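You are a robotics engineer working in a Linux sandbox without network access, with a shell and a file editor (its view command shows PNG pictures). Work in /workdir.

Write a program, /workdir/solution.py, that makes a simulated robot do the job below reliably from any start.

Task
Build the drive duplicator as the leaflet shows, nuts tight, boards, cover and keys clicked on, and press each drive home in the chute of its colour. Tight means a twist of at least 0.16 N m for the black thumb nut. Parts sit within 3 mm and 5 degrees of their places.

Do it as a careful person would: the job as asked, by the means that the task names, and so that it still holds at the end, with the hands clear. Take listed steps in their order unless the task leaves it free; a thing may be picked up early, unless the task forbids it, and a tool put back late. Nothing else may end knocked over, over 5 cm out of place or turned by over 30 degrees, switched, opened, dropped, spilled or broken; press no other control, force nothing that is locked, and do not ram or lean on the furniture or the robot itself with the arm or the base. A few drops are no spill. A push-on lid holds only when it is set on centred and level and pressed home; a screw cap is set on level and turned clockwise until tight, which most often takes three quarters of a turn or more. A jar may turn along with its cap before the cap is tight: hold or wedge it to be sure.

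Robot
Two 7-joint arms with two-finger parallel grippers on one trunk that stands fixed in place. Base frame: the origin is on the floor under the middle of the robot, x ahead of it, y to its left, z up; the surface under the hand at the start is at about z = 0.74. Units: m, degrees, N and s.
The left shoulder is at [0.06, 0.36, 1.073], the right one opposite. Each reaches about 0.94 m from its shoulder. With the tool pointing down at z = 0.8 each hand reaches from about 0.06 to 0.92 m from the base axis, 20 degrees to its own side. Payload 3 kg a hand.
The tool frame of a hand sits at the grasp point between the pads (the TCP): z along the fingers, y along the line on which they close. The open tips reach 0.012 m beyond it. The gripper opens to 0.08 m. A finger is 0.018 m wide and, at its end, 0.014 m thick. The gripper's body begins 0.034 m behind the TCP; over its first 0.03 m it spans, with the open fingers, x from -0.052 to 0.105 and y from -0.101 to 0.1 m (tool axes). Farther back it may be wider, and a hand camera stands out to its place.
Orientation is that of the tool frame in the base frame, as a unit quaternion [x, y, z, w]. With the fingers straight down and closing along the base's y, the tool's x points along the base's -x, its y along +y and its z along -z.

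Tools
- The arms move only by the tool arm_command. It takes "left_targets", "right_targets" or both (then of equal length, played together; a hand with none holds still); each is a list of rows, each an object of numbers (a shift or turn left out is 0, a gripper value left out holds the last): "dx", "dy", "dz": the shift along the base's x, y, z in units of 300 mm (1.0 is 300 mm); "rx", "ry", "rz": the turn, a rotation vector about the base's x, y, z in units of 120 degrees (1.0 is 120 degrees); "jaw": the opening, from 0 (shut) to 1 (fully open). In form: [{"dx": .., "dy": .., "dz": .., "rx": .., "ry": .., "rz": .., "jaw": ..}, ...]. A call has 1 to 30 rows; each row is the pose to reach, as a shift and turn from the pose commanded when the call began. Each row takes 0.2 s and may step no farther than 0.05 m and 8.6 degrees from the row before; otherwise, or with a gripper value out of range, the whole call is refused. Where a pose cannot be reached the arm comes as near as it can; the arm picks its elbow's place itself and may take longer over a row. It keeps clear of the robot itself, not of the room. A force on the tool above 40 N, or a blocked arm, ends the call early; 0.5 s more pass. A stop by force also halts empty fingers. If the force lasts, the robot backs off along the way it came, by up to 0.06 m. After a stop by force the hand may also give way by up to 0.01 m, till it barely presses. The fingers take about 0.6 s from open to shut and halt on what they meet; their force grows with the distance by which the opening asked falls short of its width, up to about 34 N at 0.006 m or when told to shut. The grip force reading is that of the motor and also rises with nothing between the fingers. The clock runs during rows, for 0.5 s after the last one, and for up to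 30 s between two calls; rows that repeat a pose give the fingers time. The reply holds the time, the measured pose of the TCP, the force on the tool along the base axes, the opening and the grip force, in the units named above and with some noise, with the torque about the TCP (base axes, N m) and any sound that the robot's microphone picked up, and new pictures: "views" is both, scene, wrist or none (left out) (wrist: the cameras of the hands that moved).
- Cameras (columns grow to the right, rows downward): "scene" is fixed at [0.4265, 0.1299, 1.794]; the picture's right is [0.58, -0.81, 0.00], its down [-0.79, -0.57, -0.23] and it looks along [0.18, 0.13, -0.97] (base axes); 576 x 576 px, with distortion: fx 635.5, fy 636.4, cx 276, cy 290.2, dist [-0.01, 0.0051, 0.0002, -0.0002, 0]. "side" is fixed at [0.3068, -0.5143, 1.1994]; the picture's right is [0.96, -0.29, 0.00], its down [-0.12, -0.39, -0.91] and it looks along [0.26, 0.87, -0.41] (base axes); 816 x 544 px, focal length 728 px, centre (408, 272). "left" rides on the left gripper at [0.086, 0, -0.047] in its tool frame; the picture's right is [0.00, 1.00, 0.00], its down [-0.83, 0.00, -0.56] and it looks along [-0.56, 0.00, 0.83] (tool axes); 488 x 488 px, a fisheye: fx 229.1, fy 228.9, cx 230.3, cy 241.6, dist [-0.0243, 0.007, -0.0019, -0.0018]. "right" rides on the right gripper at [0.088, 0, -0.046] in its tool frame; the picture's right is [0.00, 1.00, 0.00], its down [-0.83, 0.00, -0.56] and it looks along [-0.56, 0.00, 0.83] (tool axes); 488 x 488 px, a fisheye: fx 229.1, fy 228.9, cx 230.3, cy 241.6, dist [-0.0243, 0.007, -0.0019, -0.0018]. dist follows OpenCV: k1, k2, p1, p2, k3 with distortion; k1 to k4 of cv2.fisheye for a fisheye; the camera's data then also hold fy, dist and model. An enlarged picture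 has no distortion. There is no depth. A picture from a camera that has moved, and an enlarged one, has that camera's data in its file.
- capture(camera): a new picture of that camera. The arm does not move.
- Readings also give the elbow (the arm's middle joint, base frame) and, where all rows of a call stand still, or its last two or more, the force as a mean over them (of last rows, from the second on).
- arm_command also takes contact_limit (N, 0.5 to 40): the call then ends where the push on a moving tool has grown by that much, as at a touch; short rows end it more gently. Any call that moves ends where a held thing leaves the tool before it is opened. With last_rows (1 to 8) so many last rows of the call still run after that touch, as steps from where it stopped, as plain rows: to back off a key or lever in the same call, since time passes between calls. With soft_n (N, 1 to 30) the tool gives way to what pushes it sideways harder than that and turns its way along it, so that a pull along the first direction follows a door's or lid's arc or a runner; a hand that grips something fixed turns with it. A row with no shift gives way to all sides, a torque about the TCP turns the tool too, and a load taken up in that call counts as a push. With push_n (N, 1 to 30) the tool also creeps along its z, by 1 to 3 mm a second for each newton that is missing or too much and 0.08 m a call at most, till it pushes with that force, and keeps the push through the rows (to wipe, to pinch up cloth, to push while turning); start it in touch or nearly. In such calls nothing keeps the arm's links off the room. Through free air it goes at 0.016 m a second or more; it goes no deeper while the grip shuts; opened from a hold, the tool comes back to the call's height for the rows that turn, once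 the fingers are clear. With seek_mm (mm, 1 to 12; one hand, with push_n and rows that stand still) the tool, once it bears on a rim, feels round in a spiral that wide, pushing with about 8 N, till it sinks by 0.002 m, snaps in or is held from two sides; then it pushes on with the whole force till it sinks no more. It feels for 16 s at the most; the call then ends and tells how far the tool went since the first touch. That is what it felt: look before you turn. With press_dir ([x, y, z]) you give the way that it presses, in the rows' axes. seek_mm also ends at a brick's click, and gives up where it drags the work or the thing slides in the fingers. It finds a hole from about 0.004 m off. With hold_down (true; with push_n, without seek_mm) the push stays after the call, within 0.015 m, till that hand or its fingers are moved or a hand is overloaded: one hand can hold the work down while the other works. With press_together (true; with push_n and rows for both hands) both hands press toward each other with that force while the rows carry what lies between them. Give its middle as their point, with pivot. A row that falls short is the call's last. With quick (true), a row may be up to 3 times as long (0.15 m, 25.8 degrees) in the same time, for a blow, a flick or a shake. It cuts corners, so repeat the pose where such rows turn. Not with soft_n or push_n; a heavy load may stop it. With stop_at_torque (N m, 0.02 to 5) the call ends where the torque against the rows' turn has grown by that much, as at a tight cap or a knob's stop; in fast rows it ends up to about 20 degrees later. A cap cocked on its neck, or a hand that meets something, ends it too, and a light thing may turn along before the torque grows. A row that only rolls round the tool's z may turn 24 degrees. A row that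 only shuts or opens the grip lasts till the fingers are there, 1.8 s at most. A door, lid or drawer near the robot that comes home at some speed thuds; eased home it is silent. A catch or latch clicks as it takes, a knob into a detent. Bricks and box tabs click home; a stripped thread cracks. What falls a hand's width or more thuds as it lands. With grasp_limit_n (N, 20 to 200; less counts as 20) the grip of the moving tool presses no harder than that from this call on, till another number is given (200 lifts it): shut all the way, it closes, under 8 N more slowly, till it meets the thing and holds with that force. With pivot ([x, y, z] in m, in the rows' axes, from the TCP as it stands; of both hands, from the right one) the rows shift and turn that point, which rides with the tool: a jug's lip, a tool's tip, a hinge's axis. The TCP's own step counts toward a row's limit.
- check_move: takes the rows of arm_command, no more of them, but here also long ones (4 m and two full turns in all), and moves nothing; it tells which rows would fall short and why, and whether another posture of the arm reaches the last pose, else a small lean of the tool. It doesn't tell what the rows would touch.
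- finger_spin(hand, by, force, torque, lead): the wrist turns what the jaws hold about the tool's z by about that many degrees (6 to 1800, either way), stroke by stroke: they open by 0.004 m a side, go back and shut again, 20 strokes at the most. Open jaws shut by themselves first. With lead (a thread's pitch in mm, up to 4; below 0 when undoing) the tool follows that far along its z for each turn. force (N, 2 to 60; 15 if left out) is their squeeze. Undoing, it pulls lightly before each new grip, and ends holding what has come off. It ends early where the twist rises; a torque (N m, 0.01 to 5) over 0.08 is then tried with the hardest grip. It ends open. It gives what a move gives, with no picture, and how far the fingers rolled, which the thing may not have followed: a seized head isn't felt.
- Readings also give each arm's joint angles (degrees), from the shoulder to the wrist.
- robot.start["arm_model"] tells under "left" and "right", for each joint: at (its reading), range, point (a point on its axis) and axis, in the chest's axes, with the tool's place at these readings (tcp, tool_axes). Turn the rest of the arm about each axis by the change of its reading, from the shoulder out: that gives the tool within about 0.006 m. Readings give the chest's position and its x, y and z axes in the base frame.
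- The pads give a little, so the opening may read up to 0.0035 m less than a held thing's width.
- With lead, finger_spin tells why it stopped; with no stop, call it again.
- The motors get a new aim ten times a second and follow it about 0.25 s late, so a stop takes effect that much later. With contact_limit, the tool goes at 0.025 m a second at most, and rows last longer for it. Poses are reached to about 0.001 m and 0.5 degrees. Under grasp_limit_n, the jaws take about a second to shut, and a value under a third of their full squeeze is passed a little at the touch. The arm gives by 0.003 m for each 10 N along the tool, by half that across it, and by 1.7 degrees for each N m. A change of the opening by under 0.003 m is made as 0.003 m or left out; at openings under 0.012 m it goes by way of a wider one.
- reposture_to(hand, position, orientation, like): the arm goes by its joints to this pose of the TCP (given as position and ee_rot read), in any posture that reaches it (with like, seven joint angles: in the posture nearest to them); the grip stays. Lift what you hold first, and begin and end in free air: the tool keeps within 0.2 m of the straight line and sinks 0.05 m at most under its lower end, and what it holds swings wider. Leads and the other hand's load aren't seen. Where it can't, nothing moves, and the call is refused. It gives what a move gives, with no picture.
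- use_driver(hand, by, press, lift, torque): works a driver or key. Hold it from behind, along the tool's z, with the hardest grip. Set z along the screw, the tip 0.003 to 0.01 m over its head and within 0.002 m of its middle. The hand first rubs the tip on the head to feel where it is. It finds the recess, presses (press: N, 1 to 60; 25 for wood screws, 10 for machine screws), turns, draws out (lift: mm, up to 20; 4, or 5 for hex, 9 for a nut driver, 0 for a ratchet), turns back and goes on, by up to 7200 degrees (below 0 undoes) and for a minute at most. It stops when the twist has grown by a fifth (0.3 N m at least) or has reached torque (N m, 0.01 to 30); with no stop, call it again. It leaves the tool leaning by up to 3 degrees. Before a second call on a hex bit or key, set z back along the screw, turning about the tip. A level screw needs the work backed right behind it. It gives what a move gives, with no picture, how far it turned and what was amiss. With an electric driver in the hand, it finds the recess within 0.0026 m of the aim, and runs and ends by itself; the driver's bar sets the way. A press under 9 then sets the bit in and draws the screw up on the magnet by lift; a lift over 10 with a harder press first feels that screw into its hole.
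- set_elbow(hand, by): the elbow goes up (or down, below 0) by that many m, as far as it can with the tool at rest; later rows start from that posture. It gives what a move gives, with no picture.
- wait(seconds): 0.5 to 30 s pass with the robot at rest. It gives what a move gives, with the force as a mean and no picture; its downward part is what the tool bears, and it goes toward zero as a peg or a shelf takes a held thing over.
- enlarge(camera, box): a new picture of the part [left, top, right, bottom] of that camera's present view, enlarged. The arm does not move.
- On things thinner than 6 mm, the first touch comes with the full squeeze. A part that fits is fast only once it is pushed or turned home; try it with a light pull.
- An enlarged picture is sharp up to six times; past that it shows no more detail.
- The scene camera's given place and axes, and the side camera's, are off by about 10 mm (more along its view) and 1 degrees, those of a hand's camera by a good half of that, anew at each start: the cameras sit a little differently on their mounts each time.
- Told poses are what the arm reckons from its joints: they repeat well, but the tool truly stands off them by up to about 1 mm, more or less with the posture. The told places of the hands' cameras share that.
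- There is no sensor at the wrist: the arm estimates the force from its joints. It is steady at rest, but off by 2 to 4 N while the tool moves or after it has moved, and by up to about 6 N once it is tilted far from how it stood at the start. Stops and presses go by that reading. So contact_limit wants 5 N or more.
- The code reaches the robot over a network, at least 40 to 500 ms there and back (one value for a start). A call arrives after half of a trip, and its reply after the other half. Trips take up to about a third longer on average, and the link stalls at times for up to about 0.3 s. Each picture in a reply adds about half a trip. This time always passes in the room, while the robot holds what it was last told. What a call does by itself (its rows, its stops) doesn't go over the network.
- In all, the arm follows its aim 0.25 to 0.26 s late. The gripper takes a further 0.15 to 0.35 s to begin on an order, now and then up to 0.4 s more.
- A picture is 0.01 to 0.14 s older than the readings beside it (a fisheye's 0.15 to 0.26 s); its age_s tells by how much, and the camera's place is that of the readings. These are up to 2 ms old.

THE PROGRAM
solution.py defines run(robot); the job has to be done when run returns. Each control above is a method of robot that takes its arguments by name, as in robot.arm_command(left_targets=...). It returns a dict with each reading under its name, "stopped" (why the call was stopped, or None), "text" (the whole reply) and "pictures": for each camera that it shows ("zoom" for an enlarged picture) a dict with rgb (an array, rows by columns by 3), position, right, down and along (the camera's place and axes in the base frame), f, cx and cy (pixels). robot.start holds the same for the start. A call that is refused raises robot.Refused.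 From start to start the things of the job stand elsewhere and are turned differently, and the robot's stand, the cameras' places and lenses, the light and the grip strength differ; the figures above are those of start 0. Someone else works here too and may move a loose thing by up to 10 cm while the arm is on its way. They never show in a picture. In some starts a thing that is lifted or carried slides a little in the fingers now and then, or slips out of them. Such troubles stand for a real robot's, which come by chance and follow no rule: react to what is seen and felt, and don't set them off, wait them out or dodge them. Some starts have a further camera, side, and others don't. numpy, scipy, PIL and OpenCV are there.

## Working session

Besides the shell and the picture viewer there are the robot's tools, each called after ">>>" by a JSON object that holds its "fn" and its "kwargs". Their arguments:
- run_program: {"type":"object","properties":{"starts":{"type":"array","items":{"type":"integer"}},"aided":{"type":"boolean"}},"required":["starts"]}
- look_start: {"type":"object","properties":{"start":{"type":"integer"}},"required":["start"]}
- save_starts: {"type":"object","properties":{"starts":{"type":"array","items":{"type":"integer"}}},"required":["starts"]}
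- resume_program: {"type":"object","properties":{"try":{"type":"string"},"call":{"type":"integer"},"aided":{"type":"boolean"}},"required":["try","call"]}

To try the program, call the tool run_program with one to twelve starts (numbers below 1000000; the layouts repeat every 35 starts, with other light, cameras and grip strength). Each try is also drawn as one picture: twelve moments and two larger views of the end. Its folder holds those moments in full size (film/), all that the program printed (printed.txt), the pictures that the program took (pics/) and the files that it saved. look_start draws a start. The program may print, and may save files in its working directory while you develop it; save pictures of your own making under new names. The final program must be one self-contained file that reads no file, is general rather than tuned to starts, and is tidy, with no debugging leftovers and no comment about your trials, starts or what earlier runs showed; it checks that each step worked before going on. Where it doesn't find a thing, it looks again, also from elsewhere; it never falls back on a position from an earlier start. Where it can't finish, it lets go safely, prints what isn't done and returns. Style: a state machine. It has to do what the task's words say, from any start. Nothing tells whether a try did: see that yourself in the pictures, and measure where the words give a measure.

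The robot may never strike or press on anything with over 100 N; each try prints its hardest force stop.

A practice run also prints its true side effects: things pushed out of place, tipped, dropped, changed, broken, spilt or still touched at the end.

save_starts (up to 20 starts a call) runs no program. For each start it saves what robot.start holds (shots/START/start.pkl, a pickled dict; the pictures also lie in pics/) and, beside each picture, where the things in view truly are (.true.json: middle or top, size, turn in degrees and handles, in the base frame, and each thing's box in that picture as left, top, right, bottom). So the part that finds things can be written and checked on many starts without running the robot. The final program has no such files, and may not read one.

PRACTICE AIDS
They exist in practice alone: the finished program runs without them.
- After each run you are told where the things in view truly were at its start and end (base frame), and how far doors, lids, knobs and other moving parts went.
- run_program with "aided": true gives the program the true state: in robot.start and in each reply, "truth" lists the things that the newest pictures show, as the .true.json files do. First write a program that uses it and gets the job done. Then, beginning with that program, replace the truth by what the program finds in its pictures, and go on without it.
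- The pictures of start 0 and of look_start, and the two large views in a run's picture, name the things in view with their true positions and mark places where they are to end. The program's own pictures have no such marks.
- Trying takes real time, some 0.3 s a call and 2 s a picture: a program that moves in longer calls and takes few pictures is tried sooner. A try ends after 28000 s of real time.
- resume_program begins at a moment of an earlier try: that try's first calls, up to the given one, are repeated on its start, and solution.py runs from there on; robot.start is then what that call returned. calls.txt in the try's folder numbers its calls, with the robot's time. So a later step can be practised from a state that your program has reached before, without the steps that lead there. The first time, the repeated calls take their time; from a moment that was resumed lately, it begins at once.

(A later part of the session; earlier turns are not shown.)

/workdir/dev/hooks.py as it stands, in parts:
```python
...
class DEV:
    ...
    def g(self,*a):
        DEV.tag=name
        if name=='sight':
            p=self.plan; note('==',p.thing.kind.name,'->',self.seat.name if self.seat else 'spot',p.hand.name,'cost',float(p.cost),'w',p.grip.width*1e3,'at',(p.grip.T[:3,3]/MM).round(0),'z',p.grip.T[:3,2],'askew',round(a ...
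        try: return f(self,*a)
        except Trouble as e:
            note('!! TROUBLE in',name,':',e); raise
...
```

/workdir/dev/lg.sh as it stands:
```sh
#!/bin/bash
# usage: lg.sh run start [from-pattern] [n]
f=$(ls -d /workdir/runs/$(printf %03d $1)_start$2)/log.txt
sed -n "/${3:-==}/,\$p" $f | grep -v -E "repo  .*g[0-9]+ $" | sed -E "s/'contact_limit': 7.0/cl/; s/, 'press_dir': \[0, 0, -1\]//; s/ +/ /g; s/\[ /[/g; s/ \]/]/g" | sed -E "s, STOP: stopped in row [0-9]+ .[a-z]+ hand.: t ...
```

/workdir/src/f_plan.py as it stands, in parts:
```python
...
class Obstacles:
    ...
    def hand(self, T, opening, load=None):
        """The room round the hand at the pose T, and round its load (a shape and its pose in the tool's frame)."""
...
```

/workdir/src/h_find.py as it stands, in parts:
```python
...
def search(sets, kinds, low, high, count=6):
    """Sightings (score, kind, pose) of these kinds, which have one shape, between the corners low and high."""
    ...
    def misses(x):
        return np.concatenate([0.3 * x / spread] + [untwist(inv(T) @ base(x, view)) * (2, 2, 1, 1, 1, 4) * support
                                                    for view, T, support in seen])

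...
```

```bash
cd /workdir; cat > dev/spins.py <<'E'
import sys,re,glob,numpy as np
for f in sorted(glob.glob('/workdir/runs/%03d_start*/log.txt'%int(sys.argv[1]))):
    nuts=[];g=0
    for l in open(f):
        m=re.search(r' g(\d+) ',l)
        if m and int(m[1])>20: g=int(m[1])
        if ' spin ' in l:
            w=l.split(); t=int(w[1])
            if t<=66: nuts.append([])
            a=re.findall(r'\((-?[\d.]+), 0\.76\d\)',l)
            nuts[-1].append((t,int(w[2]),float(w[4]),float(w[6]),float(w[8]),float(a[0]) if a else np.nan,g))
    for n in nuts:
        n=np.array(n); b=np.median(n[:28,2]); k=n[:,0]>2050; d=-((np.diff(n[k,5])+180)%360-180); s=n[k,1][1:]
        print(f.split('/')[-2][4:],'g%d'%n[0,6],'free sd %.3f %.3f'%(n[:28,2].std(),n[:28,3].std()),' '.join('%d/%d:%d,%d'%(a,c,100*(h-b),100*t) for a,c,h,t in list(zip(d,s,n[k,2][1:],n[k,3][1:]))[2:13]))
E
python3 dev/spins.py 21
```

```text
start0 g34 free sd 0.059 0.021 22/22:10,3 21/22:15,6 12/22:5,1 21/22:32,27 1/12:19,13 1/12:29,34 0/12:24,24
start0 g34 free sd 0.057 0.043 22/22:9,-3 21/22:28,12 7/12:28,21 1/12:23,15 0/12:13,16 1/12:13,12 0/12:26,20 0/12:17,11 0/12:26,16 0/12:20,20 1/12:22,15
start2 g40 free sd 0.054 0.072 14/22:20,24 0/12:12,12 1/12:18,20 0/12:24,27
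start2 g40 free sd 0.085 0.028 9/12:23,23 9/12:32,41 5/12:47,40
start3 g34 free sd 0.094 0.054 22/22:5,5 22/22:-11,-1 22/22:22,10 10/12:12,6 5/22:8,2 15/22:10,17 1/12:8,11 1/12:28,22 0/12:59,37 1/12:19,24
start3 g34 free sd 0.094 0.057 22/22:13,1 7/22:5,10 0/12:-7,-3 13/22:6,11 10/12:21,25 1/12:17,25 1/12:16,23
start4 g40 free sd 0.072 0.027 22/22:5,-1 18/22:-12,-12 22/22:8,6 5/22:20,24 0/12:15,16 0/12:22,12 1/12:34,14 0/12:0,6 10/22:8,7 11/22:10,7 1/22:44,39
start4 g40 free sd 0.078 0.064 9/12:24,14 12/12:27,20 11/12:25,14 4/12:21,19 1/12:11,11 0/12:39,41 0/12:17,15 0/12:17,15 1/12:26,16 0/12:15,17 0/12:37,20
start5 g43 free sd 0.135 0.118 12/12:6,10 12/12:4,13 5/12:-2,7 18/22:19,38 8/12:48,42 1/12:42,45
start5 g43 free sd 0.060 0.063 21/22:7,7 22/22:14,12 3/12:13,18 1/12:20,17 0/12:21,21 1/12:31,16 0/12:17,17 0/12:25,23 0/12:4,4 20/22:31,31 4/12:37,33
start7 g36 free sd 0.069 0.059 22/22:9,1 19/22:-12,-1 22/22:24,9 15/22:9,7 14/22:22,13 1/12:15,22 1/12:21,20 0/12:26,21
start7 g36 free sd 0.084 0.061 21/22:15,0 22/22:11,10 2/12:21,9 21/22:24,31 4/12:26,28 1/12:19,16 0/12:12,20
start8 g31 free sd 0.064 0.058 22/22:-3,0 22/22:-1,11 11/12:26,17 0/12:12,12 0/12:7,7 21/22:16,16 5/12:24,23 1/12:22,28 0/12:22,23
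start8 g31 free sd 0.074 0.069 10/12:-12,-7 22/22:10,8 21/22:29,21 10/12:27,24 2/12:12,11 0/12:4,17 0/12:21,24 0/12:15,7 1/22:1,6 0/22:22,13 0/12:19,16
```

```bash
cd /workdir
cat > dev/al.py <<'E'
# relative miss (part - base, true minus est) at the last align before each touch, with the touch height
import sys,re,glob,numpy as np
for f in sorted(glob.glob('/workdir/runs/%03d_start*/log.txt'%int(sys.argv[1]))):
    last=None
    for l in open(f):
        if l.startswith('=='): name=l[3:].split('->')[0].strip(); hand=re.search(r'(left|right) cost',l)[1]; pic=re.search(r'pic (\d+)',l)[1]; w=re.search(r' w (\S+)',l)[1]
        if l.strip().startswith('align'): last=l
        if l.strip().startswith('touch'):
            h=float(l.split()[1])
            if h>float(sys.argv[2]):
                v=[np.array(x.split(),float) for x in re.findall(r'\[([^\]]*)\]',last)]
                print(f.split('/')[-2][9:],name[:9],hand[0],'w',w[:4],'p',pic,'h',h,last.split()[1:3],'hold',v[0].round(1),'te',*[x.round(1) for x in v[1:]],re.findall(r' y(-?[\d.]+)',last))
E
python3 dev/al.py 21 2.5 | grep -v "^0 cover" | sed -E "s/ +/ /g; s/\[ /[/g; s/ \]/]/g; s/'//g"; grep -c touch runs/021_start*/log.txt | tr '\n' ' ' | sed 's/runs.021_start//g; s/.log.txt//g'
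```

```text
0 teal chut l w 4.00 p 46 h 7.11 [0.85, 0.87] hold [-1. -0.1 7.6 -2.5 -0.1 -0.2] te [1.3 0. -0.1] [1.1 -0.1 -0.2] [-0.4, 0.4]
0 thumb nut l w 23.5 p 201 h 6.77 [0.95, 0.86] hold [-0.3 0.2 -0.3 0.4 -0.3 0.] te [0.5 0.6 -0.3] [0.6 -0.5 0.] [0.0, -0.7]
0 display l w 18.0 p 225 h 3.23 [0.94, 0.79] hold [-0.6 0.2 0.1 0.1 0.6 -0.2] te [0.6 1.3 0.3] [1.4 -0.1 -0.2] [-0.4, -0.0]
2 teal chut l w 4.00 p 197 h 6.79 [0.78, 0.73] hold [-0.4 0. -0.4 -0. 1.3 0.1] te [-1.5 -0.6 -3.8] [-0.7 0.5 -2.7] [0.4, -0.7]
2 clamp bar l w 64.0 p 226 h 29.43 [0.86, 0.81] hold [1.7 0. -1.4 0.4 0.2 0.9] te [0.8 -0.6 -2.8] [0.3 1.6 -1.7] [0.4, -0.3]
2 clamp bar l w 64.0 p 226 h 29.72 [0.84, 0.82] hold [1.8 0. -1.6 0.5 0.4 0.9] te [0.3 -1.3 -3.4] [-0.1 1.5 -1.7] [0.5, -0.6]
2 clamp bar l w 64.0 p 226 h 28.18 [0.82, 0.83] hold [1.8 0. -1.7 0.3 0.4 0.6] te [-0. -1.8 -2.7] [0.3 1. -2.1] [0.1, -0.3]
2 thumb nut r w 23.5 p 269 h 5.9 [0.84, 0.67] hold [0.2 0.3 0.8 0.2 -0.3 0.1] te [-0.1 1.5 -0.9] [-0.4 0.6 -0.6] [0.0, 0.3]
2 thumb nut l w 23.5 p 299 h 8.86 [0.83, 0.57] hold [-0.4 0.2 -0.5 0.3 -0. -0.] te [-0.4 -2.2 -1.8] [-0.4 1.6 -0.1] [0.0, 0.1]
2 thumb nut l w 23.5 p 299 h 9.11 [0.84, 0.58] hold [-0.3 0.2 -0.6 0.2 -0.2 -0.] te [-0.6 -2.2 -1.5] [-0.4 1.5 -0.] [0.0, 0.1]
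2 thumb nut l w 23.5 p 299 h 8.87 [0.84, 0.57] hold [-0.2 0.2 -0.6 0.8 0.4 -0.] te [-0.4 -2.4 -1.7] [-0.1 1.1 -0.1] [0.0, -0.1]
2 switch bo l w 52.6 p 352 h 3.94 [0.78, 0.56] hold [-0.4 0.2 -0.6 -0.1 0.1 0.1] te [-1.2 -0.6 -1.8] [-0.6 -0.6 -2.2] [-1.0, -0.2]
2 white key l w 15.0 p 405 h 5.48 [0.85, 0.76] hold [-0.4 -0. 1.3 -0.3 2.7 0.5] te [0.3 -0.9 -3.3] [-0.1 0.2 -1.9] [0.0, -0.7]
3 connector r w 26.0 p 0 h 4.58 [0.77, 0.58] hold [-0.7 0.1 -0. 0.4 0.4 -0.1] te [-0.2 -1.6 -0.6] [-0. -2.7 -0.] [-0.7, 0.2]
3 connector r w 26.0 p 0 h 3.97 [0.79, 0.60] hold [-0.7 0.1 -0.1 0.4 0.5 -0.2] te [0.3 -2.1 -1.3] [-0.1 -2.6 -0.1] [-0.3, 0.2]
3 clamp bar l w 64.0 p 69 h 29.44 [0.76, 0.65] hold [1.2 0.2 -0.5 -1. 0.5 -0.9] te [-0.9 -3. -1.1] [-1.3 -0.2 0.4] [-0.7, -0.2]
3 clamp bar l w 64.0 p 69 h 29.09 [0.71, 0.68] hold [1.2 0.1 -0.6 -0.9 0.7 -0.7] te [-1.5 -2.4 -1.5] [-1.6 0.2 0.3] [-1.0, -0.2]
3 clamp bar l w 64.0 p 69 h 29.31 [0.76, 0.66] hold [1.4 0.1 -0.8 -0.9 0.9 -0.8] te [-0.4 -2.5 -1.5] [-1.3 -0.2 0.3] [-0.5, -0.2]
3 display r w 18.0 p 169 h 8.18 [0.70, 0.66] hold [-5.3 5.8 -1. -1.8 -7. -0.2] te [9.5 -5. -6.4] [0.6 -1.6 -1.] [-0.6, -0.2]
4 clamp bar l w 64.0 p 55 h 27.22 [0.79, 0.73] hold [1.6 0.2 -0.9 0.2 -0.7 -0.2] te [1.4 -0.4 -1.6] [0.1 -1. -0.6] [0.3, -0.6]
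4 clamp bar l w 64.0 p 55 h 28.23 [0.84, 0.74] hold [2. 0.1 -1.3 0.3 -0.2 -0.] te [2. -0.7 -2.] [0.3 -1. -0.5] [0.5, -0.5]
4 clamp bar l w 64.0 p 55 h 28.46 [0.83, 0.73] hold [2.2 0.2 -1.7 0.3 0.1 -0.1] te [2.5 -0.5 -2.] [0.5 -0.9 -0.6] [0.4, -0.5]
4 thumb nut r w 23.5 p 97 h 6.04 [0.83, 0.85] hold [-0.5 0.2 0. -0. 0.4 0.] te [3. 0.9 -0.6] [1.5 0.7 -0.9] [0.0, -0.4]
4 thumb nut r w 23.5 p 97 h 5.99 [0.80, 0.82] hold [-0.7 0.2 0.1 0.2 -0. -0.] te [2.8 0.7 -0.9] [1.6 0.7 -1.] [0.0, -0.1]
4 thumb nut r w 23.5 p 97 h 6.1 [0.81, 0.86] hold [-0.6 0.3 -0.1 0.2 -0.1 -0.] te [2.8 0.8 -0.8] [1.3 0.8 -1.2] [0.0, 0.4]
4 thumb nut r w 23.5 p 145 h 6.64 [0.82, 0.83] hold [-1.1 0.3 0.6 0.3 0.2 0.] te [2.2 0.8 -0.9] [1.8 0.8 -0.8] [0.0, 0.5]
4 thumb nut r w 23.5 p 145 h 6.27 [0.84, 0.83] hold [-1.3 0.2 0.7 0.4 -0.4 0.] te [3.2 0.9 -0.6] [2.1 0.6 -0.8] [0.0, 0.4]
4 thumb nut r w 23.5 p 145 h 6.59 [0.82, 0.83] hold [-1.4 0.3 0.7 0.5 -0.3 0.] te [2.6 0.4 -0.2] [2.2 1.3 -0.8] [0.0, 0.3]
4 yellow ke l w 15.0 p 229 h 3.2 [0.87, 0.69] hold [-1. 0.2 0.2 0.1 -1. 0.] te [0.4 -1.3 -0.7] [0.0]
4 yellow ke l w 15.0 p 229 h 2.54 [0.91, 0.68] hold [-0.7 0.3 0.1 0.5 -2. 0.] te [0.3 -1.4 -0.8] [-0.0]
5 clamp bar r w 64.0 p 69 h 29.9 [0.74, 0.65] hold [2.4 -0.2 -1.7 0. 1.4 0.2] te [-0.5 0.7 -2.1] [0.3 -1.2 -1.] [-0.0, -0.5]
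5 clamp bar r w 64.0 p 69 h 30.3 [0.71, 0.66] hold [2.8 -0.2 -2.1 -0.3 1.7 -0.4] te [-0.6 1.6 -2.8] [-0.1 -1.7 -1.] [-1.1, -0.5]
5 clamp bar r w 64.0 p 69 h 30.44 [0.72, 0.66] hold [2.9 -0.2 -2.3 -0.5 2. -0.8] te [-1.2 1.9 -2.7] [0.1 -1.6 -1.] [-1.4, -0.6]
5 clamp bar l w 64.0 p 115 h 5.17 [0.87, 0.85] hold [0.4 0.3 0.2 -0.2 -0. -0.8] te [-1.2 0.8 0.] [-1.7 1. -0.6] [-0.0, 0.3]
5 thumb nut l w 23.5 p 136 h 6.15 [0.88, 0.74] hold [-0.9 0.3 0.2 0.2 -0.1 0.] te [-0.9 1.7 -0.5] [-1. -0.1 -0.7] [0.0, 0.4]
5 thumb nut l w 23.5 p 136 h 6.03 [0.89, 0.78] hold [-0.9 0.3 0.2 0.2 -0.2 0.] te [-1. 1.2 -0.3] [-1.1 -0.2 -0.7] [0.0, 0.4]
5 thumb nut l w 23.5 p 136 h 5.17 [0.87, 0.74] hold [-0.8 0.3 0.2 0.2 -0.9 0.] te [-1. 1.5 -0.7] [-1. -0.3 -0.9] [0.0, 0.1]
5 cover l w 39.0 p 225 h 6.66 [0.97, 0.86] hold [-0.1 0.4 0. 0.1 -0.3 0.1] te [1.4 1.5 -0.5] [0.7 1.1 -0.5] [-0.2, 0.2]
7 clamp bar l w 64.0 p 182 h 29.41 [0.89, 0.78] hold [0.9 0.4 -0.3 0.6 -0.6 0.9] te [-1.9 -1.2 -0.9] [-0.6 0.4 -0.1] [0.9, 0.8]
7 clamp bar l w 64.0 p 182 h 29.17 [0.90, 0.79] hold [0.9 0.4 -0.4 0.8 -0.6 1.1] te [-1.5 -0.7 -1.] [-0.4 0.2 -0.5] [1.1, 0.8]
7 clamp bar l w 64.0 p 182 h 29.22 [0.89, 0.79] hold [0.9 0.4 -0.6 0.8 -0.4 1.1] te [-1.5 -1.1 -1.5] [-1.4 0.1 -0.4] [1.6, 0.8]
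7 switch bo l w 52.6 p 275 h 3.64 [0.79, 0.74] hold [0.4 0.6 -0. 0.4 0.1 0.6] te [-0.8 -0.4 -0.2] [-1.6 -0.1 -0.] [0.8, -0.5]
7 display l w 18.0 p 297 h 3.2 [0.95, 0.72] hold [-0.1 0.4 -0. 0.2 0.4 0.4] te [-2.4 1.4 -0.1] [-1.8 1. -0.1] [0.3, -0.1]
8 orange ch l w 35.0 p 182 h 7.75 [0.78, 0.79] hold [-0.7 0.3 0.4 0.2 0. 0.1] te [0.9 1. -1.1] [1.2 1.1 -0.7] [0.5, 0.5]
8 clamp bar r w 64.0 p 241 h 29.66 [0.94, 0.84] hold [1.3 0.2 -1.1 -0.3 1.8 -0.5] te [0.1 2.7 -2.1] [-0.7 0.7 -0.6] [0.2, 0.5]
8 clamp bar r w 64.0 p 241 h 29.62 [0.92, 0.84] hold [1.4 0.2 -1.2 -0.3 1.9 -0.5] te [-0.6 2.2 -2.4] [-0.9 0.5 -0.6] [-0.3, 0.6]
8 clamp bar r w 64.0 p 241 h 29.85 [0.94, 0.83] hold [1.4 0.2 -1.4 -0.4 2. -0.4] te [-0. 2.9 -1.6] [-0.8 1. -0.6] [-0.4, 0.5]
0:48 2:29 3:18 4:32 5:27 7:22 8:14 
```

```bash
cd /workdir
dev/lg.sh 21 0 "== switch board -> switch" 44 170 | grep -v -E "^ #.*(g0 |g3[0-9] )$" | cut -c1-150; echo; dev/lg.sh 21 3 "== display -> spot" 60 150 | grep -E "==|sight|down|align|TROU"
```

```text
== switch board -> switch board right cost 4.00 w 52.60 at [26. -2. 28.] z [0. 0.21 -0.98] askew 0 call 743 pic 213 t 1173
 sight 0.84 0.63 te [-0.2 0.4 0.2] y-0.4 foot0.0
 align 0.75 0.83 [-0.63 0.2 -0.29 0.15 0.63 0.08] te [0.4 1.4 -0.7] y-0.1 foot25.0 base te [0.3 1.6 -0.5] y-0.2 foot0.0
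 touch -0.54 te [0.2 0. 0.2] y-0.2 foot11.0 inB [0.5 -47.1 11.] y0.0
 #769 1194.3 r arm_ [587. 246.7 777.4] F [0.6 -2.1 20.1] w51.8 g34 heard: snap
 push -2.25 te [0.3 0.6 0.9] y0.9 foot10.0 inB [0.5 -47.1 10.] y1.0
 inspect 0.85 [0.19 -0.12 -0.51 0.43 0.19 0.18] te [0.3 1.5 0.] y0.6 foot10.0 inB [0.5 -47.1 10.] y1.0
== display -> display left cost 1.30 w 18.00 at [0. 0. 20.] z [0. 0. -1.] askew 0 call 779 pic 225 t 1220
 sight 1.00 0.94 te [1.8 -0.6 0.5] y-0.5 foot0.0
 align 0.94 0.79 [-0.63 0.2 0.06 0.07 0.56 -0.16] te [0.6 1.3 0.3] y-0.4 foot35.0 base te [1.4 -0.1 -0.2] y-0.0 foot0.0
 #799 1236.2 l arm_ {cl} [585.7 307.5 782.3] F [-0.6 0.4 1.1] w17.1 g34 CONTACT
 touch 3.23 te [0.1 1.2 0.3] y0.1 foot23.0 inB [-34.5 -47.3 23.] y-180.0
 align 0.94 0.78 [-0.5 0.2 -0.06 0.29 0.48 -0.14] te [0.7 0.5 0.7] y0.1 foot33.0 base te [1.1 -0.2 -0.1] y-0.1 foot0.0
 #809 1245.6 l arm_ {cl} [585.2 306.6 778.] F [2.8 -1.4 -6.9] w17.1 g34 heard: snap CONTACT
 touch -0.86 te [-0.5 0.9 0.4] y-0.4 foot19.0 inB [-33.5 -47.3 19.] y-180.0
 push -0.86 te [-0.5 0.9 0.4] y-0.4 foot19.0 inB [-33.5 -47.3 19.] y-180.0
 inspect 0.97 [0.37 -0.14 0.15 0.14 0.73 0.05] te [0.5 -0.6 -0.2] y0.2 foot18.0 inB [-33.5 -47.3 18.] y-180.0
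== cover -> cover left cost 8.30 w 39.00 at [-68. 0. 16.] z [0.5 -0. -0.87] askew 0 call 820 pic 241 t 1272

== display -> spot left cost 10.12 w 41.70 at [-0. -2. 21.] z [0. 0.21 -0.98] askew 0 call 605 pic 146 t 953
 sight 0.89 0.68 te [0.5 -0.6 -0.1] y-0.1 foot0.0
 down 0.97 [-3.89 -0.06 2.62 -0.62 18.51 -0.41] te [-0.7 -0.7 2.1] y-0.7 foot21.0 inB [-1.8 152.7 21.] y-38.0
== display -> display left cost 1.88 w 18.00 at [4. 0. 21.] z [-0.31 0. -0.95] askew 0 call 624 pic 148 t 974
 sight 0.42 0.74 te [5.1 -4.3 -4.3] y0.5 foot-5.0
!! TROUBLE in sight : the display is not where it was
== display -> display right cost 1.20 w 18.00 at [-2. 0. 21.] z [0.21 0. -0.98] askew 0 call 657 pic 169 t 996
 sight 0.55 0.51 te [5.1 -2.5 -4.2] y-6.3 foot-5.0
 align 0.59 0.65 [-1.05 1.97 -0.1 0.38 -2.89 -0.16] te [3.8 -0.6 -4.5] y-0.1 foot30.0 base te [0.4 -1.3 -0.4] y-0.1 foot0.0
 align 0.69 0.63 [-2.03 4.13 -0.39 -0.19 -3.77 -0.4] te [6.1 -2.1 -5.8] y-0.5 foot25.0 base te [0.6 -1.3 -0.6] y-0.2 foot0.0
 align 0.72 0.66 [-3.76 5.86 -0.66 -0.96 -3.29 -0.] te [8.9 -2.6 -6.] y-0.2 foot24.0 base te [0.6 -1.3 -0.9] y-0.2 foot0.0
 align 0.70 0.66 [-5.34 5.79 -1.01 -1.84 -7. -0.21] te [9.5 -5. -6.4] y-0.6 foot25.0 base te [0.6 -1.6 -1.] y-0.2 foot0.0
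!! TROUBLE in align : the display has slipped out of the fingers
!! TROUBLE in choose : no way was found to fit the display
!! TROUBLE in choose : no way was found to fit the display
!! TROUBLE in choose : no way was found to fit the display
!! TROUBLE in choose : no way was found to fit the display
!! TROUBLE in choose : no way was found to fit the display
!! TROUBLE in choose : no way was found to fit the display
```

```bash
cd /workdir && ls && wc src/*.py
```

```text
dev
pics
runs
shots
solution.py
src
src_020
start0
v
   164    683   4986 src/a_core.py
   161   1132   8313 src/b_shape.py
   262   1961  13375 src/c_parts.py
   171   1166   8593 src/d_fit.py
    78    610   4414 src/e_arm.py
   186   1236   8786 src/f_plan.py
   158    792   6922 src/g_hand.py
   253   1840  13724 src/h_find.py
   294   1826  15285 src/i_cell.py
   354   1950  16881 src/j_job.py
  2081  13196 101279 total
```

```bash
cd /workdir && cat src/j_job.py
```

```text
# ---------------------------------------------------------------- the job, state by state

TOUCH = 7.0
PUSHES = (28.0, 35.0)
ON_TABLE = (6, 6, 1.0, 0.2, 0.2, 6)
MOST_SETBACKS = 7
SWING, RUN_DOWN, TIGHT = 66, 2040, 0.18


def measure(views, shape, T, screens, reach):
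    """The pose of a shape that stands on the table within reach mm of T, and its share of edges found."""
    yaws = np.arange(-(reach // 3), reach // 3 + 1) * 1.5
    poses = sweep(views, shape, [T @ place(yaw=yaw) for yaw in yaws], lattice(np.eye(3)[:2], reach, 0.8), screens, 2)
    return best_fit(views, shape, poses, (6, 6, 3, 2, 2, 6) if shape is DRIVE else ON_TABLE, screens=screens)


def measure_askew(hand, views):
    """Finds how far a part that was gripped askew has lined up with the pads. Gives its share of edges found."""
    shape, grip, tool = hand.thing.kind.shape, hand.grip, views[0].tool
    holds = [hand.hold] + [inv(blend(grip.first, grip.T, share)) for share in np.linspace(0, 1, 13)]
    poses = sweep(views, shape, [tool @ hold for hold in holds], lattice(tool[:3, :2].T, 4, 0.8))
    T, support = best_fit(views, shape, poses, (2, 2, 2, 2, 2, 2))
    hand.hold = inv(tool) @ T
    return support


def measure_hold(hand, views, screens=()):
    """Finds how the part sits in the fingers: as before, unless it has slid. Gives its share of edges found."""
    shape, tool = hand.thing.kind.shape, views[0].tool
    pads, own = tool @ place(z=7), place(z=-7) @ hand.hold
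    sights = [(view, shape, lambda x, _: pads @ twist(x) @ own) for view in views]
    across, upright = tool[:3, :2].T, [tool[:3, 0], UP]
    fine = np.linspace(-3, 3, 1 + 2 * math.ceil(np.linalg.norm(own[:3, 3]) / 0.02))

    def fits(x, tilts, shifts, spread):
        poses = sweep(views, shape, [pads @ twist(x) @ pose(R=rot_y(tilt)) @ own for tilt in tilts], shifts, screens)
        return [adjust(sights, untwist(inv(pads) @ T @ inv(own)), spread, (1.2, 0.8, 0.5, 0.4), screens) for T in poses]

    def best(found):
        return max(found, key=lambda fitted: fitted[1])

    x, support = best(fits(np.zeros(6), fine, lattice(across, 2, 0.5), (2, 1, 0.25, 1, 2, 2)))
    if support < 0.7 or abs(x[0]) > 1.5 or shape is DRIVE:
        loose = (2, 1, 5, 2, 10, 3)
        found = [(x, support + 0.05)] + fits(np.zeros(6), range(-24, 25, 3), lattice(upright, 7, 0.7), loose)
        for _ in range(2):
            found += fits(best(found)[0], fine, lattice(upright, 3, 0.5), loose)
        x, support = best(found)
    hand.hold = place(z=7) @ twist(x) @ own
    return support


class Job:
    """The state machine. Each state is a method that gives the next one; a Trouble leads to recover."""

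    def __init__(self, robot):
        self.cell = Cell(robot)
        self.plan, self.seat, self.hand, self.thing = None, None, None, None
        self.setbacks, self.trouble, self.attempts = 0, None, 0

    def run(self):
        state = self.survey
        while state:
            try:
                state = state()
            except Trouble as trouble:
                self.setbacks += 1
                self.trouble = trouble if self.setbacks <= MOST_SETBACKS + 1 else self.trouble
                state = self.recover if self.setbacks <= MOST_SETBACKS + 3 else self.let_go
        if self.open_seats():
            print("Stopped:", self.trouble)
            print("Not done:", ", ".join(seat.name for step in self.open_seats() for seat in step))

    # ---- helpers

    def open_seats(self):
        filled = [thing.seat for thing in self.cell.seated()]
        return [step for step in ([seat for seat in step if seat not in filled] for step in LEAFLET) if step]

    def home(self):
        """The pose that the part has when it is right home."""
        seat = self.cell.base.T @ self.seat.T
        return min((seat @ place(yaw=turn) for turn in self.seat.kind.turns),
                   key=lambda T: angle_between(T, self.plan.goal))

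    def height(self):
        """How far the part in the hand is above the place to which it should slide freely."""
        return (self.hand.pose @ self.hand.hold - self.home())[2, 3] - self.seat.rest

    def go_over(self, hand, T, q):
        self.cell.travel(hand, hand.arm.solve(T, q)[0][0])

    def release(self, gap):
        hand = self.hand
        hand.move(max(hand.width, hand.grip.width) + gap, rest=1)
        hand.thing = None
        hand.move(hand.aim @ place(z=-4), step=4 * MM)
        hand.lift(HOVER)

    def look_at_load(self):
        hand = self.hand
        hand.settle()
        if hand.width < hand.grip.width - 2.5 * MM:
            raise Trouble(f"the {self.thing.kind.name} has slipped out of the fingers")
        return hand.look(apply(hand.pose @ hand.hold, self.thing.kind.shape.corners), 10 * MM)

    def look_at_base(self, assembly):
        near = apply(self.cell.base.T, assembly.point)
        return self.hand.look(near[np.linalg.norm((near - self.home()[:3, 3])[:, :2], axis=1) < 0.11], 5 * MM)

    def find_base(self, views, assembly, screens):
        """Corrects the base's pose from these pictures. Gives its share of edges found."""
        for reach, enough in ((4, 0.6), (15, 0.48)):
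            T, support = measure(views, assembly, self.cell.base.T, screens, reach)
            if support > enough:
                self.cell.move_base(T)
                break
        return support

    # ---- states

    def survey(self):
        self.cell.survey()
        return self.choose

    def choose(self):
        """Picks the next move from the leaflet's first open step."""
        self.hand, self.thing, self.attempts = None, None, 0
        if not self.open_seats() or self.setbacks > MOST_SETBACKS:
            return self.finish
        seats = self.open_seats()[0]
        self.plan, self.seat = self.cell.plan(seats)
        if not self.plan:
            raise Trouble(f"no way was found to fit the {seats[0].name}")
        self.hand, self.thing = self.plan.hand, self.plan.thing
        return self.sight

    def sight(self):
        """Looks at the part from just above it."""
        plan, hand, thing = self.plan, self.hand, self.thing
        shape, screens = thing.kind.shape, self.cell.screens(thing)
        self.go_over(hand, shifted(plan.start @ plan.grip.first, HOVER * UP), plan.first)
        hand.move(plan.grip.opening, rest=1)
        views = hand.look(apply(thing.T, shape.corners), 12 * MM)
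        T, support = measure(views, shape, thing.T, screens, 12)
        self.report("sight", T, support, likeness(views, thing.kind, T))
        if shape is DRIVE:
            turned, other = measure(views, shape, T @ place(yaw=180), screens, 6)
            if other > max(0.5, support + 0.04):
                thing.T = turned
                return self.choose
        if support < 0.5:
            raise Trouble(f"the {thing.kind.name} is not where it was")
        if thing.kind.round:
            T = pose(T[:3, 3], thing.T[:3, :3])
        plan.start, thing.T = T @ inv(thing.T) @ plan.start, T
        return self.pick

    def pick(self):
        hand, thing, grip = self.hand, self.thing, self.plan.grip
        goal = self.plan.start @ grip.first
        hand.move(shifted(goal, 45 * MM * UP))
        if hand.move(goal, contact_limit=TOUCH) and hand.pose[2, 3] > goal[2, 3] + 1.5 * MM:
            raise Trouble(f"the fingers met something on their way down to the {thing.kind.name}")
        hand.move(0, rest=1)
        if not max(0.5 * MM, grip.width - 4 * MM) < hand.width < grip.widest + 2 * MM:
            raise Trouble(f"the fingers did not get hold of the {thing.kind.name}")
        hand.thing, hand.grip, hand.hold = thing, grip, inv(grip.T)
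        if hand.lift(HOVER):
            raise Trouble(f"the {thing.kind.name} did not come up")
        if grip.askew:
            own = measure_askew(hand, self.look_at_load())
            self.report("gauge", hand.pose @ hand.hold, own, untwist(hand.hold @ hand.grip.T))
        return self.carry

    def carry(self):
        plan = self.plan
        self.go_over(self.hand, shifted(plan.goal @ inv(self.hand.hold), plan.rise * UP), plan.last)
        return self.align if self.seat else self.set_down

    def set_down(self):
        """Puts the part on a free spot, from where it can be gripped anew."""
        hand, goal = self.hand, self.plan.goal
        own = measure_hold(hand, self.look_at_load())
        self.report("down", hand.pose @ hand.hold, own, untwist(hand.hold @ hand.grip.T))
        hand.move(shifted(goal @ inv(hand.hold), 15 * MM * UP))
        hand.move(shifted(goal @ inv(hand.hold), -2 * MM * UP), contact_limit=TOUCH, step=4 * MM)
        self.thing.T, self.thing.relays = goal, self.thing.relays + 1
        self.release(10 * MM)
        return self.choose

    def align(self):
        """Brings the part over its seat, seeing both in the same pictures."""
        hand, shape, assembly = self.hand, self.thing.kind.shape, self.cell.assembly()
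        for _ in range(4):
            views = self.look_at_load() + self.look_at_base(assembly)
            own = measure_hold(hand, views, [(assembly, self.cell.base.T, 0)])
            held = views[0].tool @ hand.hold
            support = self.find_base(views, assembly, [(shape, held, MM)])
            self.report("align", held, own, support, untwist(hand.hold @ hand.grip.T))
            if own < 0.4:
                raise Trouble(f"the {self.thing.kind.name} does not sit right in the fingers")
            if support < 0.48:
                raise Trouble("the base is not where it was")
            over = shifted(self.home(), (self.seat.entry + 5 * MM) * UP)
            hand.move(over @ inv(hand.hold))
            if np.linalg.norm((over - held)[:2, 3]) < 2 * MM and angle_between(over, held) < 2:
                break
        return self.insert

    def insert(self):
        """Lowers the part into its seat. If it comes to bear too high, it is aligned anew, then felt into place."""
        hand, seat = self.hand, self.seat
        hand.clicks, self.attempts = 0, self.attempts + 1
        hand.move(shifted(self.home() @ inv(hand.hold), (seat.rest - 2 * MM) * UP), contact_limit=TOUCH, step=4 * MM)
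        hand.settle()
        self.report("touch", hand.pose @ hand.hold, self.height() / MM)
        leeway = 8 * MM if seat.kind.shape is DRIVE else 2.5 * MM
        if self.height() > leeway and self.attempts > 1 and seat.kind.shape is not DRIVE:
            hand.feel()
            self.report("seek", hand.pose @ hand.hold, self.height() / MM)
        if self.height() < leeway:
            return self.tighten if seat.kind is NUT else self.seat_part
        hand.lift(max(5 * MM, seat.entry - seat.rest + 8 * MM - self.height()))
        if self.attempts > 2:
            raise Trouble(f"the {seat.name} did not go into its place")
        return self.align

    def seat_part(self):
        """Clicks the part on if the fingers hold it near its middle, and lets go."""
        hand, kind = self.hand, self.thing.kind
        if kind.presses and kind.shape is not DRIVE and abs(hand.grip.T[0, 3]) < 0.04:
            hand.push(PUSHES[0])
            self.report("push", hand.pose @ hand.hold, self.height() / MM)
        self.thing.T = self.home()
        self.release(RELEASE + MM)
        return self.press if kind.presses and not hand.clicks else self.inspect

    def press(self):
        """Presses on the part's middle with the fingertips until it clicks."""
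        thing = self.thing
        ways = self.cell.approaches(thing, shifted(thing.T, self.seat.rest * UP), 20 * MM, grips=thing.kind.presses)
        plan = cheapest(thing, ways, ways)
        if not plan:
            raise Trouble(f"no way was found to press the {self.seat.name} home")
        hand, goal = plan.hand, plan.goal @ plan.grip.T
        self.go_over(hand, shifted(goal, 20 * MM * UP), plan.last)
        self.hand, hand.clicks = hand, 0
        hand.move(plan.grip.width, rest=1)
        for force in PUSHES:
            if not hand.clicks:
                hand.move(shifted(goal, -5 * MM * UP), contact_limit=TOUCH)
                hand.settle()
                self.report("tips", thing.T, (hand.pose - goal)[2, 3] / MM)
                hand.push(force)
                self.report("press", thing.T, (hand.pose - goal)[2, 3] / MM)
                hand.move(shifted(goal, 8 * MM * UP))
        hand.lift(HOVER)
        hand.move(OPEN / 2)
        if not hand.clicks:
            raise Trouble(f"the {self.seat.name} did not click home")
        return self.inspect

    def tighten(self):
        """Runs the nut down in strokes that keep the fingers off the chutes, the last ones short, until it is tight.

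        The twist is the torque that leaves the arm when the fingers open after a stroke."""
        hand, seat = self.hand, self.seat
        end, loose = shifted(hand.aim @ place(yaw=SWING / 2), -5 * MM * UP), hand.grip.width + 5 * MM
        hand.move(shifted(end, 5 * MM * UP), loose, turn=10)
        hand.thing, self.thing.T, turned, twists = None, self.home(), 0, [0.0]
        while np.sum(np.array(twists[-4:]) > TIGHT) < 3:
            stroke = 12 if twists[-1] > TIGHT / 2 else SWING if turned < RUN_DOWN else 22
            if turned > 1.5 * RUN_DOWN:
                self.setbacks = MOST_SETBACKS
                raise Trouble(f"the {seat.name} did not come tight")
            stopped = hand.move(end @ place(yaw=-stroke), 0, end, turn=17, rest=2)
            held, lag = hand.read("moment")[2], yaw_of(hand.pose @ inv(end))
            hand.move(loose, rest=2)
            turned += stroke
            twists.append(0.0 if stopped else held - hand.read("moment")[2])
            self.spin(turned, stroke, held, twists[-1], lag - yaw_of(hand.pose @ inv(end)), end)
        hand.move(end @ place(yaw=-SWING / 2), turn=17)
        hand.lift(HOVER)
        return self.inspect

    def inspect(self):
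        """Sees whether the part sits in its place, if need be from other sides too."""
        cell, thing, hand = self.cell, self.thing, self.hand
        shape, rest = thing.kind.shape, cell.assembly()
        for attempt in range(3):
            hand.settle()
            views = hand.look(apply(thing.T, shape.corners), 12 * MM) + self.look_at_base(rest)
            self.find_base(views, rest, [(shape, thing.T, MM)])
            T, support = fit(views, shape, self.home(), (3, 3, 3, 2, 2, 3), screens=[(rest, cell.base.T, 0)])
            self.report("inspect", T, support, untwist(inv(self.home()) @ T))
            if support > 0.5 and alike(thing.kind, T, self.home(), 2.8 * MM, 4.5):
                thing.T, thing.seat, self.setbacks = self.home(), self.seat, 0
                return self.choose
            postures = cell.viewpoints(hand, apply(thing.T, shape.high * UP), 0.2, -15, 0)
            if postures and attempt < 2:
                cell.travel(hand, postures[attempt * len(postures) // 2])
        raise Trouble(f"the {self.seat.name} does not sit in its place")

    def recover(self):
        """Gets the hands clear, looks at the table anew, and puts down what is held."""
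        cell = self.cell
        if not cell.surveyed:
            return self.survey
        if self.hand:
            cell.mishaps.append(self.hand.pose)
        for hand in cell.hands:
            hand.settle()
            hand.aim = hand.pose
            if hand.thing and hand.width < hand.grip.width - 2.5 * MM:
                hand.thing = None
            if hand.pose[2, 3] < TABLE + 0.25:
                if not hand.thing and hand.jaw < hand.width - MM:
                    hand.move(hand.width + 6 * MM, rest=1)
                hand.lift(HOVER)
        cell.refresh((self.hand.pose if self.hand else cell.base.T)[:2, 3])
        return self.put_aside if self.hand and self.hand.thing else self.choose

    def put_aside(self):
        hand, thing = self.hand, self.thing
        for places in self.cell.free_places(thing):
            way = Approach(hand, [hand.grip], places, self.cell.obstacles(thing), 20 * MM, False, [])
            self.plan, self.seat = cheapest(thing, [way], [way]), None
            if self.plan:
                return self.carry
        raise Trouble(f"no room was found to put the {thing.kind.name} down")

    def let_go(self):
        """The last resort: sets down what is held right where the hand is, and draws the hands up."""
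        for hand in self.cell.hands:
            with contextlib.suppress(Trouble):
                if hand.thing:
                    hand.lift(TABLE - (hand.pose @ hand.hold)[2, 3], contact_limit=TOUCH)
                hand.move(hand.width + 8 * MM, rest=1)
                hand.lift(max(0, TABLE + 0.25 - hand.pose[2, 3]))

    def finish(self):
        for hand in self.cell.hands:
            self.cell.park(hand)

    def report(self, *what):
        pass

    def spin(self, *what):
        pass


def run(robot):
    Job(robot).run()
```

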